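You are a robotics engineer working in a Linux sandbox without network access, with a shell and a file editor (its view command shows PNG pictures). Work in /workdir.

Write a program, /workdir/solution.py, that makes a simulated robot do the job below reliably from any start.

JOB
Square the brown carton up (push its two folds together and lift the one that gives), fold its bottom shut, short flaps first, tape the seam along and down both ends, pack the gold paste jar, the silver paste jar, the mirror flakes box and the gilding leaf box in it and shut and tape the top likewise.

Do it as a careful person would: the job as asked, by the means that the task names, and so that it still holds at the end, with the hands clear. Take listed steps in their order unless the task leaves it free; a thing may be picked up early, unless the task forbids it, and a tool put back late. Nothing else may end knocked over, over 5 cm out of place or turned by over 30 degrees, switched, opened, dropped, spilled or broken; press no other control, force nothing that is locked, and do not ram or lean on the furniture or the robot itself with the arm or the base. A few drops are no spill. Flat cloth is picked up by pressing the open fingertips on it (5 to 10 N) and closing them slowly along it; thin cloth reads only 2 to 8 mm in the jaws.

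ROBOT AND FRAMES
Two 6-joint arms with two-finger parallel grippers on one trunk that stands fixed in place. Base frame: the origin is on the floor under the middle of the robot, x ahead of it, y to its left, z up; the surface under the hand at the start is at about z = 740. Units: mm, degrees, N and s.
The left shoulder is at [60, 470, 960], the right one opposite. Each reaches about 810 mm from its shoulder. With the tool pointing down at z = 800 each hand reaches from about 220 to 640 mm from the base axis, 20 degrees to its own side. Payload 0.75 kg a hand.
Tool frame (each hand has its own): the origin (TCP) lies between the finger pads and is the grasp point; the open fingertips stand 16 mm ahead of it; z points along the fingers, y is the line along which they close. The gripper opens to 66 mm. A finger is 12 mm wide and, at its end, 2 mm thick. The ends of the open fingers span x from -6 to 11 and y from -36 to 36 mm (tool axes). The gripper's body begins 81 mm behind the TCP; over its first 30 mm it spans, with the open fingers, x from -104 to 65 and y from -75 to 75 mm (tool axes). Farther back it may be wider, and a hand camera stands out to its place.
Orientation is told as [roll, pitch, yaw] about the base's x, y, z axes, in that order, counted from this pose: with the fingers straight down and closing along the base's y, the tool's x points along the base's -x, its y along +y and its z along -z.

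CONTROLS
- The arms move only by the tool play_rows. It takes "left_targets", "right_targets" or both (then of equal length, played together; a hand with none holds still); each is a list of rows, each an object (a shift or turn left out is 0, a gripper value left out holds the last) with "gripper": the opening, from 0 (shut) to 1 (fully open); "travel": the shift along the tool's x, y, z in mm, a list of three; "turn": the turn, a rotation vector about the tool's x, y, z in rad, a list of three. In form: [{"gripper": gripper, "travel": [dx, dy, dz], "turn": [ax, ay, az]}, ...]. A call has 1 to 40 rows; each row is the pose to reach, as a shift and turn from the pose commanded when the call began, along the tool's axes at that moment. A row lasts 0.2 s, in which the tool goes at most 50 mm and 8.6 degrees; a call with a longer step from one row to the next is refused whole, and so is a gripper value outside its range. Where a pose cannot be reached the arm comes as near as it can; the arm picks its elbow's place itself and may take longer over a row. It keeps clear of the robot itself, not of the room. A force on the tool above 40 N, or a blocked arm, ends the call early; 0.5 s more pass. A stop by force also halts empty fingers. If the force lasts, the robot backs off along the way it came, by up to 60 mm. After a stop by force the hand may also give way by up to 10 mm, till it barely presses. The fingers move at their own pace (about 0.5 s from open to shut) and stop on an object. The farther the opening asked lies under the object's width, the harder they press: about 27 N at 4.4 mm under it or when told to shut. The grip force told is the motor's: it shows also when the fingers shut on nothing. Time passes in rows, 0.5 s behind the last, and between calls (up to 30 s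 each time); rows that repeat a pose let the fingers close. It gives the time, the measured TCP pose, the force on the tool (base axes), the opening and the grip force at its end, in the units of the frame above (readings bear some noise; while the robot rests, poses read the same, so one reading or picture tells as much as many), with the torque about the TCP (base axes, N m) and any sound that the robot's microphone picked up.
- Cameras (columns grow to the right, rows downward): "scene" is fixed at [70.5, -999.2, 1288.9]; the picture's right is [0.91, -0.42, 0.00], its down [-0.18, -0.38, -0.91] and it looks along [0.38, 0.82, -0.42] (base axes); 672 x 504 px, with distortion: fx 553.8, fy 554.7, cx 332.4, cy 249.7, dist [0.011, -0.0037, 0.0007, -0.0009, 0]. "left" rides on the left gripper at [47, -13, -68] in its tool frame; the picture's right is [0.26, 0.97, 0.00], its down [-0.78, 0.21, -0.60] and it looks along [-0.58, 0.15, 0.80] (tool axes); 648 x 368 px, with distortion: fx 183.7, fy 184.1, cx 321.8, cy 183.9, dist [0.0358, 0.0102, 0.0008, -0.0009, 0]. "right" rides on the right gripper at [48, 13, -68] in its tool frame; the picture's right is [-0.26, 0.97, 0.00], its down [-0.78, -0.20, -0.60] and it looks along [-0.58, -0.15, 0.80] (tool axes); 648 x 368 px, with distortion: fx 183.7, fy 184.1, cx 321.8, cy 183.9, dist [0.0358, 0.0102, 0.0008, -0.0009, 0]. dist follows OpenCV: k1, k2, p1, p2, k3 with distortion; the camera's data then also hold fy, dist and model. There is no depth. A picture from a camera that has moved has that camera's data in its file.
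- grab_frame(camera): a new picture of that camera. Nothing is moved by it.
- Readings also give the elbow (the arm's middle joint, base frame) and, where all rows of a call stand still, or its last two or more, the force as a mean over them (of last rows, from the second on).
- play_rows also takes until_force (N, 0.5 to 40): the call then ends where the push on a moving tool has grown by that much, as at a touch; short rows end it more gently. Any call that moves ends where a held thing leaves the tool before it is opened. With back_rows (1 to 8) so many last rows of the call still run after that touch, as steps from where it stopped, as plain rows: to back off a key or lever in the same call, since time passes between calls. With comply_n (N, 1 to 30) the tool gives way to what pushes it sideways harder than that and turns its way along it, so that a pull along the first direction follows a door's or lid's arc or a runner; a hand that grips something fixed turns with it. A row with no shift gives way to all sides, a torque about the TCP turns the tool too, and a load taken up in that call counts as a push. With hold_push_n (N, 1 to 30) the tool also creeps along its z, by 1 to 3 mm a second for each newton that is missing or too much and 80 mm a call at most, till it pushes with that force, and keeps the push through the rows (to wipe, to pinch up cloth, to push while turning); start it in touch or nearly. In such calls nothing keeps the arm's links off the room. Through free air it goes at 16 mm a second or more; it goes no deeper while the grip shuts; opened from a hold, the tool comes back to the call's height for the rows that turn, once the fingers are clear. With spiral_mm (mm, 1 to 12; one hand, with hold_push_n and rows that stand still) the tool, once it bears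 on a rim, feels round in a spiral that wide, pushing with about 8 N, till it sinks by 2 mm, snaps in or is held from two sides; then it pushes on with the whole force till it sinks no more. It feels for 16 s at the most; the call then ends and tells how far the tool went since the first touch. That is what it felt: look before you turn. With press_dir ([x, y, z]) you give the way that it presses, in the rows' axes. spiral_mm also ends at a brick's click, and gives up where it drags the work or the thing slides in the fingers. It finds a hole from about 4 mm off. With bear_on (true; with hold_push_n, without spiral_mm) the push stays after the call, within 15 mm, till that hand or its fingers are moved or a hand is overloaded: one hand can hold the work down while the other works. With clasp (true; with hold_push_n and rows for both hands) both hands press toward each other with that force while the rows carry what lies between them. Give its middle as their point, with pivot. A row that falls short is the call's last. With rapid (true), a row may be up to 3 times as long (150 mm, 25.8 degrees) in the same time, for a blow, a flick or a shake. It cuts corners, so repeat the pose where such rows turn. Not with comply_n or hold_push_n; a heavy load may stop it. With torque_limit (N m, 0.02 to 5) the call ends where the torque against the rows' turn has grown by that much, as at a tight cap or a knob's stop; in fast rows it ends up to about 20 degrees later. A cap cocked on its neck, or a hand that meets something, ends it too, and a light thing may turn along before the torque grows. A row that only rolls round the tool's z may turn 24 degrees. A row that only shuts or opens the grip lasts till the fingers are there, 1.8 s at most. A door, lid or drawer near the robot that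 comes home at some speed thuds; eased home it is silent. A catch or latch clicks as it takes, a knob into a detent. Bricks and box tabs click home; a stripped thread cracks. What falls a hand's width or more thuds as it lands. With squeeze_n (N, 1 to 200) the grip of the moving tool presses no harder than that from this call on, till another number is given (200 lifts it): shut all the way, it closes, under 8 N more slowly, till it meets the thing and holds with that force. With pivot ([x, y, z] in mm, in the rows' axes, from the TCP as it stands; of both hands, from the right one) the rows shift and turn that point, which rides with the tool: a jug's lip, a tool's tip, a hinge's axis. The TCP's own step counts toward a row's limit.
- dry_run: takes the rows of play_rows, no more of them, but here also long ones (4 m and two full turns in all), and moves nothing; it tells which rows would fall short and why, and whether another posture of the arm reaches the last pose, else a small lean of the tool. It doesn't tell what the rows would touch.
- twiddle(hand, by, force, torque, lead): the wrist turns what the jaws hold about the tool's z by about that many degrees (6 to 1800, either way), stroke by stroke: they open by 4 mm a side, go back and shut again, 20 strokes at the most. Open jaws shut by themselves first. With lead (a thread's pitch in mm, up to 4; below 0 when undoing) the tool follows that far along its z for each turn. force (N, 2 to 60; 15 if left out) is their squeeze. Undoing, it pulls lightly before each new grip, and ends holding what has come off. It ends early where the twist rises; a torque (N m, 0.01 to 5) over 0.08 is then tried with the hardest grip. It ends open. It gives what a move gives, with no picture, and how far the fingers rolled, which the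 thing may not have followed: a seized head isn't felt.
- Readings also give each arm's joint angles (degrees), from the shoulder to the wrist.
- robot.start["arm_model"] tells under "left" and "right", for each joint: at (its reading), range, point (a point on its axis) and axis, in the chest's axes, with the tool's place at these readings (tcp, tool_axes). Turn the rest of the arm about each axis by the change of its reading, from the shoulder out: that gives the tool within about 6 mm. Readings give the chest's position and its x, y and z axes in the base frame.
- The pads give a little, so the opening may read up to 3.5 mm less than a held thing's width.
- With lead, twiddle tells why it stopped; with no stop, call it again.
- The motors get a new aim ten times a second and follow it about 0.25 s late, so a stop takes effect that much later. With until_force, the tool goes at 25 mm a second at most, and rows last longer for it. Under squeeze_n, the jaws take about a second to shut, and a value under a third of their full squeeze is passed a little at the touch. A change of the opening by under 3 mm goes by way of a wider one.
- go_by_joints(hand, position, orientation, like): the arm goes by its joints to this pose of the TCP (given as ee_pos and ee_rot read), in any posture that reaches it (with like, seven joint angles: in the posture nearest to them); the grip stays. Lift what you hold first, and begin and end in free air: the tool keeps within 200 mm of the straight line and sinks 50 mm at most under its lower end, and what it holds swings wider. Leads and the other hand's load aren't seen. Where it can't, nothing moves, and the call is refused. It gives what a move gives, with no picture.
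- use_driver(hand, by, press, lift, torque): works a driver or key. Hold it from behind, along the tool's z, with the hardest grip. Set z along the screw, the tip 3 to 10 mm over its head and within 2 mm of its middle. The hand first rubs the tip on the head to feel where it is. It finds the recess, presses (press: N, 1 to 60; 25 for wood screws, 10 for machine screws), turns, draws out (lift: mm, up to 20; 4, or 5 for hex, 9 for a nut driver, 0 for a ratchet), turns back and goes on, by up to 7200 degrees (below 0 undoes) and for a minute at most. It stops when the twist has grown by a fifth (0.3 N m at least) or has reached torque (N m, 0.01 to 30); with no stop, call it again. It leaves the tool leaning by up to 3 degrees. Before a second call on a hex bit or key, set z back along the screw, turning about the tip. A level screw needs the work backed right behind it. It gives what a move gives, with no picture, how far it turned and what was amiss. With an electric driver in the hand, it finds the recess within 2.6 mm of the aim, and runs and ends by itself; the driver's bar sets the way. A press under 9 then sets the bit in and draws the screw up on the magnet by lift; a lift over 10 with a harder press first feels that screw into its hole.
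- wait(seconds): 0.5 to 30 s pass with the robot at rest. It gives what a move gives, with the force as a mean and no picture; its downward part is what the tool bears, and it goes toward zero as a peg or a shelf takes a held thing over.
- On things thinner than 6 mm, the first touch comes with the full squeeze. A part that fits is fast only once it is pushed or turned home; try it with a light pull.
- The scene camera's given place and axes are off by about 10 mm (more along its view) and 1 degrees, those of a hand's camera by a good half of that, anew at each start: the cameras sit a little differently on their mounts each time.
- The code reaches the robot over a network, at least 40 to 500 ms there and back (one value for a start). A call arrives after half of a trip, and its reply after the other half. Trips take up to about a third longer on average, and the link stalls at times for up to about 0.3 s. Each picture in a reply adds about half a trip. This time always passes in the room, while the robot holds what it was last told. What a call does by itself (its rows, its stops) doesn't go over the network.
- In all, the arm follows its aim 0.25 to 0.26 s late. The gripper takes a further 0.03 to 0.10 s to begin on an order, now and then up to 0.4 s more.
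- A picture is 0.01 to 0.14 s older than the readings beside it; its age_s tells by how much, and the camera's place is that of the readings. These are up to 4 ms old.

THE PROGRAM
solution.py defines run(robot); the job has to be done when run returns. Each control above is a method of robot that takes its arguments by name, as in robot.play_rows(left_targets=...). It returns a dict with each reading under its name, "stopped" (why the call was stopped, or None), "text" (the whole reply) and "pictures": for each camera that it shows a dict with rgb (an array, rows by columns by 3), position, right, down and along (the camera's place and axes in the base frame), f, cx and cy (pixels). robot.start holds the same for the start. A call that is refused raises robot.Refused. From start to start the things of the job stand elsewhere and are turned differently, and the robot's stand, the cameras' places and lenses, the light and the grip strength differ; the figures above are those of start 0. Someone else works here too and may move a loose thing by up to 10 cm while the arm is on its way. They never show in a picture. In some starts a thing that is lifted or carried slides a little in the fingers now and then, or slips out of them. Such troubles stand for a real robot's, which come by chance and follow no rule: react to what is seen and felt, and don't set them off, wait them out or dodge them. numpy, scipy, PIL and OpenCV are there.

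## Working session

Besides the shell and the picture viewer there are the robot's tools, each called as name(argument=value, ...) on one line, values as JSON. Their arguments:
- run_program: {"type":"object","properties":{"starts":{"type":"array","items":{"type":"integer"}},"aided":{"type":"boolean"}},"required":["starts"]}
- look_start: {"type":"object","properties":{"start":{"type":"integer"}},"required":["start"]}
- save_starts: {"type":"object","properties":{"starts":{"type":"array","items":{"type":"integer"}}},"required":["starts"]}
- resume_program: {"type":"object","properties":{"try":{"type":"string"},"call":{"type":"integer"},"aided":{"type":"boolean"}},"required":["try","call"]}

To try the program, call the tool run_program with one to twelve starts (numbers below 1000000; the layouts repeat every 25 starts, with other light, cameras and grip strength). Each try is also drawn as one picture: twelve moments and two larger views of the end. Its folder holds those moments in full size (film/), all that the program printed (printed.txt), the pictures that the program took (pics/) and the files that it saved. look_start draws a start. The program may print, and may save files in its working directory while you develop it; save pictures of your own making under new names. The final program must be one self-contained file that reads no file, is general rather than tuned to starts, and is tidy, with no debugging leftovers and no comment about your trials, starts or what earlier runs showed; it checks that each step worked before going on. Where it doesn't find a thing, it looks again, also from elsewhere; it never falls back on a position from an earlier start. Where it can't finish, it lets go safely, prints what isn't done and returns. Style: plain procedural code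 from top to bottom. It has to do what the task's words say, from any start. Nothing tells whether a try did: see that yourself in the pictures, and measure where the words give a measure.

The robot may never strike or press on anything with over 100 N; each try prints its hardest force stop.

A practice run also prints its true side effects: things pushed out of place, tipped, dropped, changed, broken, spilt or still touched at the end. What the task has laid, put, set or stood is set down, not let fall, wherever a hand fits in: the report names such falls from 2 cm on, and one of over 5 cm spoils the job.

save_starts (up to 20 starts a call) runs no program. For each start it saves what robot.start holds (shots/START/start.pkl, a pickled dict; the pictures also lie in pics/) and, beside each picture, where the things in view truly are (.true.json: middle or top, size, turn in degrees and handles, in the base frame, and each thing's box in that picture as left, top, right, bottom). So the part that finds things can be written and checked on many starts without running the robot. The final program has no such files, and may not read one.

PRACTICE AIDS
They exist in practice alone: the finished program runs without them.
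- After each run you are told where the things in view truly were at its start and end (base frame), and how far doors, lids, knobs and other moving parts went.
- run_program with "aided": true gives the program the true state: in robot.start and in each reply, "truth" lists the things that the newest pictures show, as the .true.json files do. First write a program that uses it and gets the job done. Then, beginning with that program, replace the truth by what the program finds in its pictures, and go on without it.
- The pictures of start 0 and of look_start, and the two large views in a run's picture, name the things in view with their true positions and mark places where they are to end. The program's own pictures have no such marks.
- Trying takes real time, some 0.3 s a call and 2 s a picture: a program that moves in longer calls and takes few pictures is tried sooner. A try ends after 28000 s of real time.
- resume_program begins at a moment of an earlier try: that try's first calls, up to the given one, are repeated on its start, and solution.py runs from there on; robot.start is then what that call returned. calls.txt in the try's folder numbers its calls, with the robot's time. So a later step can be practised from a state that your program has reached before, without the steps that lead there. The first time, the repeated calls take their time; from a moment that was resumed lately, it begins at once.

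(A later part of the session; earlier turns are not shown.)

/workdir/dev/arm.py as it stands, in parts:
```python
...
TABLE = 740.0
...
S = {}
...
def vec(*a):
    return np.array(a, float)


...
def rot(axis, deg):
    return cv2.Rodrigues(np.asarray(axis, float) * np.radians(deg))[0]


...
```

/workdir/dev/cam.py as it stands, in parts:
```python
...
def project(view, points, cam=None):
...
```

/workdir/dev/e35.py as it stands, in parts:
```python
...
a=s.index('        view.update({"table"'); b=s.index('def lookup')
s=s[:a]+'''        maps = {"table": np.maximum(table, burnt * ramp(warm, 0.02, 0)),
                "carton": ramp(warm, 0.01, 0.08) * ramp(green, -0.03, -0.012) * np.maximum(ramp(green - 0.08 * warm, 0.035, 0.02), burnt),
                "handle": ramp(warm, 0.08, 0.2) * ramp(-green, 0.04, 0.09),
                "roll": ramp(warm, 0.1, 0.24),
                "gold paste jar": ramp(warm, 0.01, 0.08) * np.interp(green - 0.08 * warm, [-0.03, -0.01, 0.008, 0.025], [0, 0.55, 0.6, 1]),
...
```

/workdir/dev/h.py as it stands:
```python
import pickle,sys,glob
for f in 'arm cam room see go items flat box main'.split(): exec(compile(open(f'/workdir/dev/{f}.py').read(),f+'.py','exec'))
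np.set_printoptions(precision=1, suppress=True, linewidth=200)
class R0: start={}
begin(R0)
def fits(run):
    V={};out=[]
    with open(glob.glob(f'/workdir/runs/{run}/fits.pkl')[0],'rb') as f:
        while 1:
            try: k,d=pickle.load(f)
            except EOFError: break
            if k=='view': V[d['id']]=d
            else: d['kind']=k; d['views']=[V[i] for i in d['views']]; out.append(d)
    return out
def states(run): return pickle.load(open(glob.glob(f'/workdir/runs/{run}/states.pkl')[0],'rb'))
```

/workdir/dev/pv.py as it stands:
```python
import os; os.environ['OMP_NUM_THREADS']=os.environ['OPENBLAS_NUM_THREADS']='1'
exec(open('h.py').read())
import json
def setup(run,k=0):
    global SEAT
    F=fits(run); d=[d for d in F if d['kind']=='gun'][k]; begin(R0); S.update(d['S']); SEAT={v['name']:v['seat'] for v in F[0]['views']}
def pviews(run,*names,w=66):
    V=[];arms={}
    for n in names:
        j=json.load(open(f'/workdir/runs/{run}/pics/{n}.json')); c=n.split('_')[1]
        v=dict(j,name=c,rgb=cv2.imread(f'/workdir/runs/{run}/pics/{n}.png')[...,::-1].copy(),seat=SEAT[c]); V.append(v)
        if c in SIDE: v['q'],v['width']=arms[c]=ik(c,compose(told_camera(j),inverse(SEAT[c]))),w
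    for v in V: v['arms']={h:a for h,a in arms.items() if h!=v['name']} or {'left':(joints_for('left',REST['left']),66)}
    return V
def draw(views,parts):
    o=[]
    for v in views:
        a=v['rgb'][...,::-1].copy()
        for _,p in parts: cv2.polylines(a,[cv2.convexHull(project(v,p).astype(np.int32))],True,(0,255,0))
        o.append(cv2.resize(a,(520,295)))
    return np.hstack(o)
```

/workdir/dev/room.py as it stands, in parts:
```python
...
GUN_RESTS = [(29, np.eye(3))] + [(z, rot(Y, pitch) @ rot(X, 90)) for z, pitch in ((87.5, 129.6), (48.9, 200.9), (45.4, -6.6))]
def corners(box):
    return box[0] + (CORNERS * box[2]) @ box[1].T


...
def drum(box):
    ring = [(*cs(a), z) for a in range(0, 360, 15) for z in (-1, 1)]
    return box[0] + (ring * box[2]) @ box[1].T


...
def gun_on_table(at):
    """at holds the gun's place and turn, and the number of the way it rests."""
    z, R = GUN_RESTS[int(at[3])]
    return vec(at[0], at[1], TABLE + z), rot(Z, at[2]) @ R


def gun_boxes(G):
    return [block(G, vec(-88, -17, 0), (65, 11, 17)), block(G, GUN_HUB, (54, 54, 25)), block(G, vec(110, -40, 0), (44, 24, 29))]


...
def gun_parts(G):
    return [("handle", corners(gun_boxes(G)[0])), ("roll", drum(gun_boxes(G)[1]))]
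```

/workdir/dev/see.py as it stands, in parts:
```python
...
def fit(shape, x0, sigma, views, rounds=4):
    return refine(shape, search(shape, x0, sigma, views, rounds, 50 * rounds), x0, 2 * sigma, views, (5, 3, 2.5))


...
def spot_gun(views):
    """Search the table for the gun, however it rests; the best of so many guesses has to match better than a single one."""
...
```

resume_program(try="074_start412", call=173, aided=true)

```text
start 412: the program ran to its end; ended at 763 s after 152 calls; force stops 0; side effects: none; picture: runs/075_start412/film.png
truly, at the start (base frame, mm): brown carton middle [446.0, -203.0, 742.0], turned -70.0 degrees; gold paste jar middle [365.0, 151.0, 758.0], turned 120.0 degrees; brown carton inside top [408.0, -217.0, 813.0], turned -70.0 degrees; silver paste jar middle [492.0, 133.0, 758.0], turned 171.0 degrees; mirror flakes box middle [492.0, 27.0, 757.0], turned -150.0 degrees; gilding leaf box middle [605.0, 34.0, 754.0], turned 72.0 degrees; brown carton left bottom flap middle [363.0, -201.0, 748.0], turned to 0.0 degrees (shut 90.0, open 0.0); brown carton front bottom flap middle [369.0, -231.0, 742.0], turned to 0.0 degrees (shut 90.0, open 0.0); brown carton left wall middle [435.0, -175.0, 748.0], turned to 2.0 degrees (shut 90.0, open 0.0); brown carton back bottom flap middle [417.0, -363.0, 751.0], turned to 0.0 degrees (shut 90.0, open 0.0); brown carton back wall middle [493.0, -335.0, 751.0], turned to 178.0 degrees (shut 90.0, open 0.0); brown carton right bottom flap middle [430.0, -390.0, 744.0], turned to -0.0 degrees (shut 90.0, open 0.0); brown carton left top flap middle [508.0, -149.0, 748.0], turned to 0.0 degrees (shut 90.0, open 0.0); brown carton front top flap middle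 [522.0, -176.0, 742.0], turned to 0.0 degrees (shut 90.0, open 0.0); brown carton back top flap middle [570.0, -307.0, 751.0], turned to 0.0 degrees (shut 90.0, open 0.0); red tape gun middle [483.0, -522.0, 769.0], turned 15.0 degrees
truly, at the end (base frame, mm): brown carton middle [399.0, 26.0, 856.0], turned 168.0 degrees; gold paste jar middle [365.0, 151.0, 758.0], turned 120.0 degrees; silver paste jar middle [492.0, 133.0, 758.0], turned 171.0 degrees; mirror flakes box middle [553.0, 198.0, 757.0], turned 152.0 degrees; gilding leaf box middle [605.0, 34.0, 754.0], turned 72.0 degrees; brown carton front bottom flap middle [393.0, -2.0, 924.0], turned to 52.2 degrees (shut 90.0, open 0.0); brown carton left bottom flap middle [449.0, -58.0, 897.0], turned to 91.3 degrees (shut 90.0, open 0.0); brown carton back bottom flap middle [375.0, -87.0, 924.0], turned to 52.2 degrees (shut 90.0, open 0.0); brown carton right bottom flap middle [319.0, -31.0, 898.0], turned to 89.8 degrees (shut 90.0, open 0.0); brown carton left wall middle [484.0, -65.0, 856.0], turned to 89.9 degrees (shut 90.0, open 0.0); brown carton back wall middle [369.0, -115.0, 856.0], turned to 90.1 degrees (shut 90.0, open 0.0); brown carton right wall middle [284.0, -23.0, 856.0], turned to 89.9 degrees (shut 90.0, open 0.0); brown carton front top flap middle [399.0, 26.0, 775.0], turned to 0.8 degrees (shut 90.0, open 0.0); brown carton left top flap middle [484.0, -65.0, 779.0], turned to 0.0 degrees (shut 90.0, open 0.0); brown carton back top flap middle [369.0, -114.0, 775.0], turned to 0.3 degrees (shut 90.0, open 0.0); brown carton right top flap middle [284.0, -23.0, 779.0], turned to 0.0 degrees (shut 90.0, open 0.0)
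truly, parts that move: brown carton left bottom flap turns from 90 (shut) to 0 (open) degrees: 0 at the start, 0 to 153.5 on the way, 91.3 at the end; brown carton front bottom flap turns from 90 (shut) to 0 (open) degrees: 0 at the start, -2.4 to 90.4 on the way, 52.2 at the end; brown carton left wall turns from 90 (shut) to 0 (open) degrees: 2 at the start, 2 to 135 on the way, 89.9 at the end; brown carton back bottom flap turns from 90 (shut) to 0 (open) degrees: 0 at the start, -10.5 to 90.4 on the way, 52.2 at the end; brown carton back wall turns from 90 (shut) to 0 (open) degrees: 178 at the start, 45 to 178 on the way, 90.1 at the end; brown carton right bottom flap turns from 90 (shut) to 0 (open) degrees: -0 at the start, -0 to 153.7 on the way, 89.8 at the end; brown carton left top flap turns from 90 (shut) to 0 (open) degrees: 0 at the start, 0 to 0 on the way, 0 at the end; brown carton front top flap turns from 90 (shut) to 0 (open) degrees: 0 at the start, 0 to 1.5 on the way, 0.8 at the end
halt
```

```bash
cd /workdir/runs/075_start412; grep -vE ' fit |slid' out.txt | awk '!/ gun / || /sh0\.[5-9]/' | cut -c1-210; cp film.png ../../v/a.png; python3 -c "
import cv2;a=cv2.imread('/workdir/v/a.png');cv2.imwrite('/workdir/v/a.png',a[:600])"
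```

```text
resumed /workdir/runs/074_start412/out.txt
== #173 329s exp C[0 0 0 0 0 0] B:,,, T:,,, 
== DROP ready
  #175 gun [489 -522 15 0] moved[-1 -2 -1 0] sh0.62 err[-1.5 -1.7 -0.5]
  #177 gun [489 -522 15 0] moved[0 0 0 0] sh0.57 err[-1.6 -1.7 -0.4]
#186 heard  thud
TROUBLE Trouble("I can't find the tape gun") [('cycle', 2272), ('take_gun', 1844), ('<genexpr>', 1844), ('reach_for_gun', 1822), ('find_gun', 1757), ('find', 1029)]
TROUBLE Trouble("I can't find the tape gun") [('cycle', 2272), ('take_gun', 1844), ('<genexpr>', 1844), ('reach_for_gun', 1822), ('find_gun', 1757), ('find', 1029)]
TROUBLE Trouble("I can't find the tape gun") [('cycle', 2272), ('take_gun', 1844), ('<genexpr>', 1844), ('reach_for_gun', 1822), ('find_gun', 1757), ('find', 1029)]
TROUBLE Trouble("I can't find the tape gun") [('cycle', 2272), ('take_gun', 1844), ('<genexpr>', 1844), ('reach_for_gun', 1822), ('find_gun', 1757), ('find', 1029)]
END C[391 -42 -12 90 116 0] B:91,90,52,52 T:0,0,1,0  real 727 calls 325 sim 761.2
```

View /workdir/v/a.png

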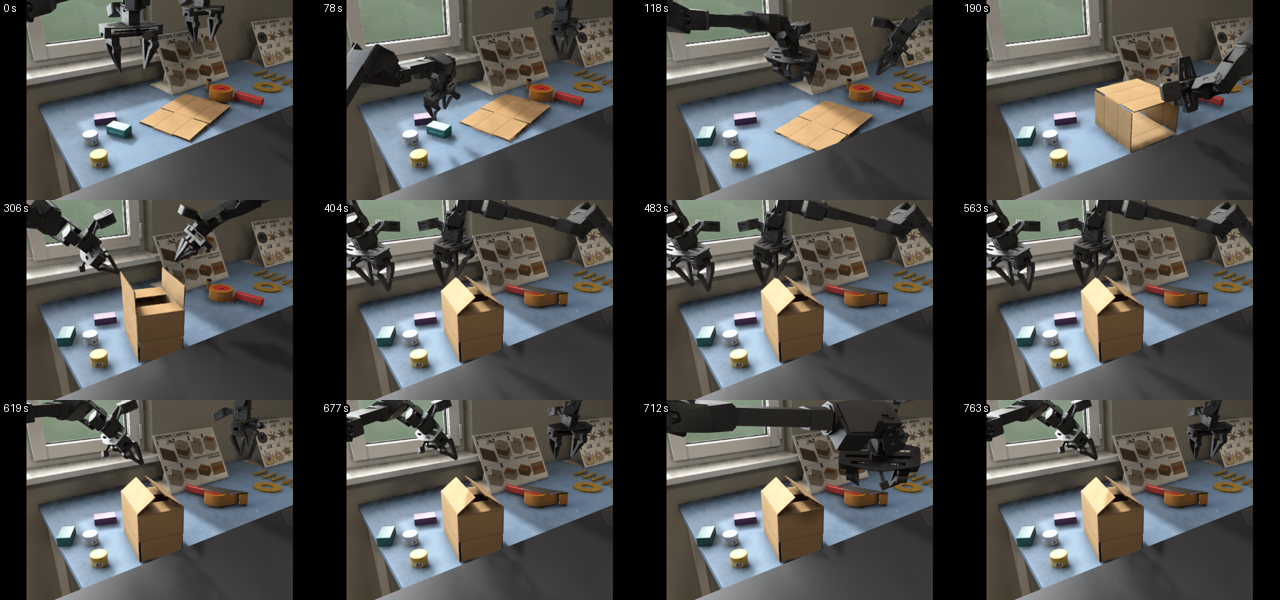

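```bash
cd /workdir/dev; python3 - <<'E'
exec(open('pv.py').read())
F=[d for d in fits('075_start412') if d['kind']=='gun']
d=[d for d in F if len(d['views'])>2][0]; print(d['n'],d['T'].get('red tape gun'),d['true'],d['args'])
S.update(d['S']); GUN_RESTS.append((30,rot(X,180))); x,s=spot_gun(d['views']); print(x,s)
V=[v for v in d['views'] if v['name']!='left']
cv2.imwrite('/workdir/v/a.png',draw(V,gun_parts(gun_on_table(x))))
E
grep -E '^#(17[4-9]|18[0-9]|19[0-4]) ' ../runs/075_start412/trace.txt | cut -c1-130
```

```text
197 None [9999 9999 9999] (array([ 337.8, -370.7,  -19. ,    0. ]),)
[ 534.5 -450.1 -164.7    4. ] 0.280770887166236
#174 337s >take_gun:1844 R[427 -554 817]e[-1 2 -1]F[1 -1 3]w52.8g0 q138 C[391 -42 -12 90 116 0] B:91,90,52,52 T:,0,1,  
#176 338s >take_gun:1844 R[425 -556 803]e[-1 0 -1]F[0 -1 3]w52.8g0 q138 C[391 -42 -12 90 116 0] B:91,90,52,52 T:,0,1,  
#178 340s >take_gun:1844 R[425 -554 789]e[-2 2 0]F[-1 1 4]w52.8g0 q138 C[391 -42 -12 90 116 0] B:91,90,52,52 T:,0,1,  
#179 341s >take_gun:1844 R[426 -555 766]e[0 0 0]F[-3 2 5]w52.8g0 q138 C[391 -42 -12 90 116 0] B:91,90,52,52 T:,0,1,  
#180 343s >take_gun:1844 R[426 -555 755]e[0 0 -1]F[-3 1 4]w52.8g0 q137 C[391 -42 -12 90 116 0] B:91,90,52,52 T:,0,1,  
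#181 344s >take_gun:1846 R[427 -557 755]e[1 -1 0]F[-2 2 3]w21.5g32 q137 C[391 -42 -12 90 116 0] B:91,90,52,52 T:,0,1,  
#182 347s >take_gun:1854 R[425 -556 803]e[-1 0 -2]F[4 -2 -9]w21.5g32 q138 C[391 -42 -12 90 116 0] B:91,90,52,52 T:,0,1, gun[2 0 0]
#185 356s  R[335 -307 1080]e[1 1 -1]F[2 0 -9]w21.8 q126 C[391 -42 -12 90 116 0] B:91,90,52,52 T:,0,1,0 gun[1 3 -5][-1 5 0] roller[
#186 358s  R[332 -308 1079]e[-2 0 -3]F[1 1 0]w52.8 q126 C[391 -42 -12 90 116 0] B:91,90,52,52 T:,0,1,0 gun[292 143 36][2 5 -17] ro
#187 360s  R[325 -321 1127]e[1 1 4]F[0 2 -4]w52.8 q118 C[391 -42 -12 90 116 0] B:91,90,52,52 T:0,0,1,0  
#188 361s  R[324 -322 1129]e[0 0 7]F[0 1 -4]w0.0 q117 C[391 -42 -12 90 116 0] B:91,90,52,52 T:0,0,1,0  
#189 364s >get_clear:2095 R[310 -342 1194]e[3 2 6]F[-1 1 -5]w0.0 q105 C[391 -42 -12 90 116 0] B:91,90,52,52 T:0,0,1,0  
#190 366s >get_clear:2095 L[292 130 1151]e[1 -1 -2]F[0 -2 -4]w65.5 q88 C[391 -42 -12 90 116 0] B:91,90,52,52 T:,0,1,  
#191 367s get_>put_gun_back:1875 R[310 -342 1195]e[3 1 8]F[0 1 0]w53.1 q105 C[391 -42 -12 90 116 0] B:91,90,52,52 T:,0,1,  
#192 368s get_>put_gun_back:1876 R[315 -342 1249]e[8 1 0]F[-4 -1 -5]w53.1 q89 C[391 -42 -12 90 116 0] B:91,90,52,52 T:,0,1,  
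#194 372s get_>put_>find:1017 L[395 2 1043]e[0 -1 -1]F[-8 8 -2]w65.5 q68 R[307 -369 1032]e[-3 1 2]F[1 0 3]w66.1 q112 C[391 -42 -12
```

View /workdir/v/a.png

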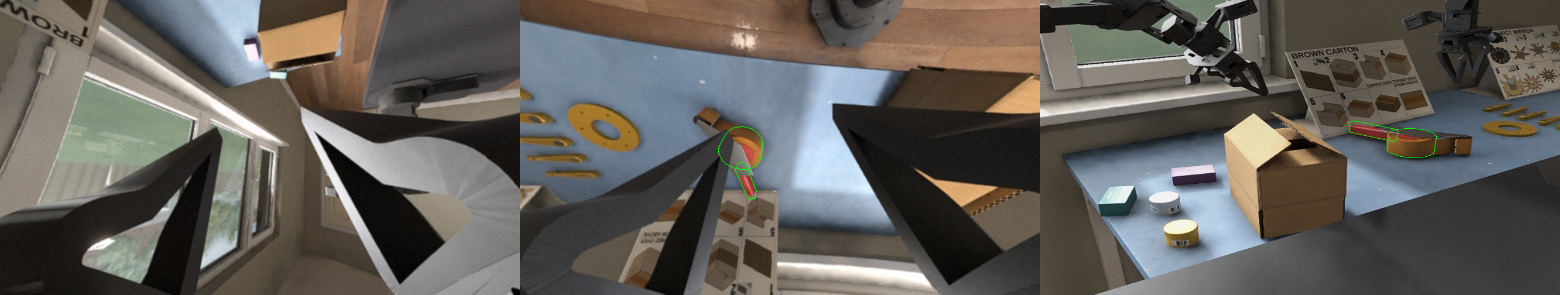

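```bash
cd /workdir/dev; python3 - <<'E'
exec(open('pv.py').read())
F=[d for d in fits('075_start412') if d['kind']=='gun']
print([d['T']['red tape gun'] for d in F[3:] if 'red tape gun' in d['T']][:1])
V=list({v['id']:v for d in F[3:] for v in d['views'] if v['name']=='right'}.values())[:8]
S.update(F[5]['S'])
def shape(x):
    (p, R, half), roll_box, _ = gun_boxes((vec(x[0],x[1],TABLE+x[3]),rot(Z,x[2])@rot(Y,x[4])@rot(X,180+x[5])))
    return [("handle", np.vstack([corners((p, R, half - 4 * (1 - axis))) for axis in np.eye(3)])), ("roll", drum(roll_box))]
x,s=fit(shape,vec(534,-450,-165,30,0,0),vec(5,5,3,5,4,4),V,7); print(x,s)
o=[]
for v in V:
    a=v['rgb'][...,::-1]; c=project(v,vec(540,-450,770)).astype(int)
    if not(60<c[0]<588 and 70<c[1]<298): continue
    a=cv2.resize(a[c[1]-70:c[1]+70,c[0]-60:c[0]+60],None,fx=3,fy=3,interpolation=cv2.INTER_CUBIC)
    for _,p in shape(x): cv2.polylines(a,[cv2.convexHull(((project(v,p)-c+(60.5,70.5))*3).astype(np.int32))],True,(0,255,0))
    o.append(a)
cv2.imwrite('/workdir/v/a.png',np.hstack(o[:4]))
E
```

```text
[{'name': 'red tape gun', 'centre': [529.0, -453.0, 767.0], 'size': [307.0, 125.0, 58.0], 'yaw': -166.0, 'tilt': 176, 'foot_top_z': [727.0, 808.0], 'handles': [[624.0, -447.0, 761.0]]}]
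[ 533.2 -451.8 -166.3   28.4   -3.5    0.3] 0.7368421052631579
```

View /workdir/v/a.png

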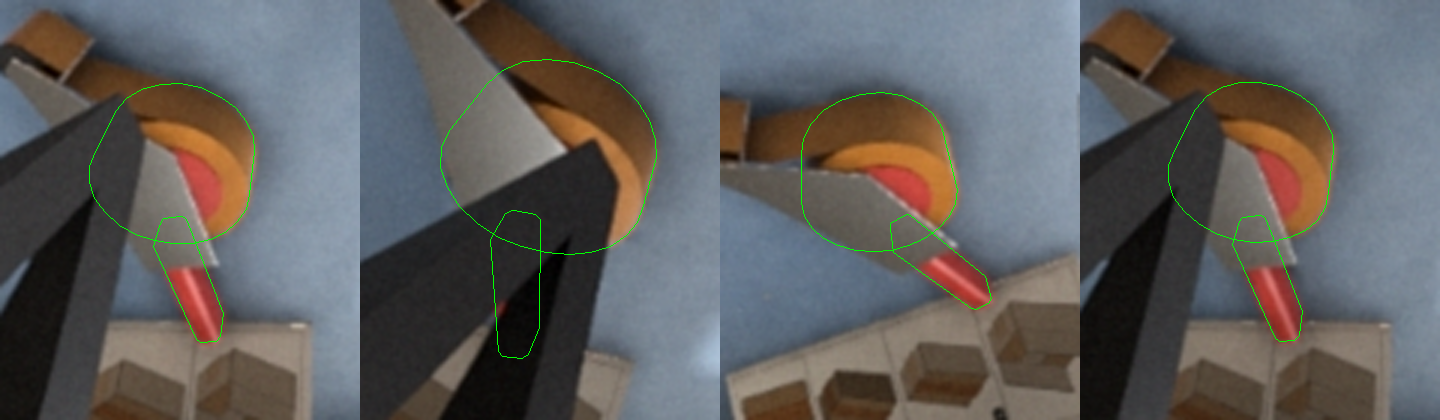

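```bash
cd /workdir/dev && ls && wc -l arm.py cam.py room.py see.py go.py items.py flat.py box.py main.py && cat mk2.sh mkx.sh exp_gun.py
```

```text
a1.py
a10.py
a11.py
a12.py
a13.py
a2.py
a3.py
a4.py
a5.py
a6.py
a7.py
a8.py
a9.py
arm.py
bak65
bak71
box.py
cam.py
crop.py
dbg.py
dbg2.py
e1.py
e10.py
e11.py
e12.py
e13.py
e14.py
e15.py
e16.py
e17.py
e18.py
e19.py
e2.py
e20.py
e21.py
e22.py
e23.py
e24.py
e25.py
e26.py
e27.py
e28.py
e29.py
e3.py
e30.py
e31.py
e32.py
e33.py
e34.py
e35.py
e36.py
e37.py
e38.py
e39.py
e4.py
e5.py
e6.py
e7.py
e8.py
e9.py
ed.py
ends.py
exp_gun.py
fin.py
final_065.py
final_071.py
flat.py
g1.py
go.py
h.py
hm.py
items.py
kin.py
lat.py
lat2.py
lat3.py
lay.py
lib0.py
main.py
mk.sh
mk2.sh
mkx.sh
mock.py
mock2.py
mont.py
o.sh
off.py
old
p1.py
p2.py
p3.py
p4.py
p5.py
p6.py
p7.py
p8.py
probe.py
pv.py
rd.py
room.py
see.py
t1.py
t10.py
t11.py
t12.py
t13.py
t14.py
t15.py
t16.py
t17.py
t18.py
t19.py
t2.py
t20.py
t21.py
t22.py
t23.py
t24.py
t25.py
t26.py
t27.py
t28.py
t29.py
t3.py
t30.py
t31.py
t32.py
t33.py
t34.py
t4.py
t5.py
t6.py
t7.py
t8.py
t9.py
tp.py
tp.sh
tq.py
tr.sh
tr2.py
tw.py
vis0.py
vo.py
x1.py
  315 arm.py
   46 cam.py
  137 room.py
  380 see.py
  231 go.py
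  215 items.py
  207 flat.py
  556 box.py
   46 main.py
 2133 total
#!/bin/bash
# mk2.sh [LAST step] [RETRY] [resume run] [resume call] ; "final" builds the clean file
cd /workdir/dev; cat arm.py cam.py room.py see.py go.py items.py flat.py box.py main.py > ../solution.py
if [ "$1" != final ]; then
echo "LAST=${1:-99}; RETRY=${2:-0}; INSPECT=${3:-0}" >> ../solution.py; cat dbg2.py >> ../solution.py; fi
mkdir -p /tmp/mock; cd /tmp/mock; python3 -c "exec(open('/workdir/solution.py').read())" && python3 -m pyflakes /workdir/solution.py 2>/dev/null | head; wc -l /workdir/solution.py
#!/bin/bash
cd /workdir/dev; ./mk2.sh 99 1 0; cat exp_gun.py >> ../solution.py; echo "SCEN=$1" >> ../solution.py


def experiment():
    if len(S["gun"])==3: S["gun"]=np.r_[S["gun"],0]
    def cycle(): take_gun(); put_gun_back()
    def drop(name,G):
        P('== DROP',name)
        why=attempt(take_gun)
        if why: P('FAILED take',why); raise Halt
        travel({"right":GUN_READY})
        if G: travel({"right":compose(G,inverse(GUN_HELD))})
        with suppress(Trouble): jaws("right",0.8)
        with suppress(Trouble): move({"right":away(aim("right"),45)}); jaws("right",0)
        first=[1]
        def step():
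            if first: first.pop(); raise Trouble("dropped")
            try: cycle()
            except Exception as e: P('TROUBLE',repr(e),[(f.name,f.lineno) for f in traceback.extract_tb(e.__traceback__)][1:7]); raise
        why=attempt(step); P('== RESULT',name,why,I(S["gun"]),I(S["gun's place"]))
        if why: raise Halt
    for name,G in SCEN: drop(name,G)
```

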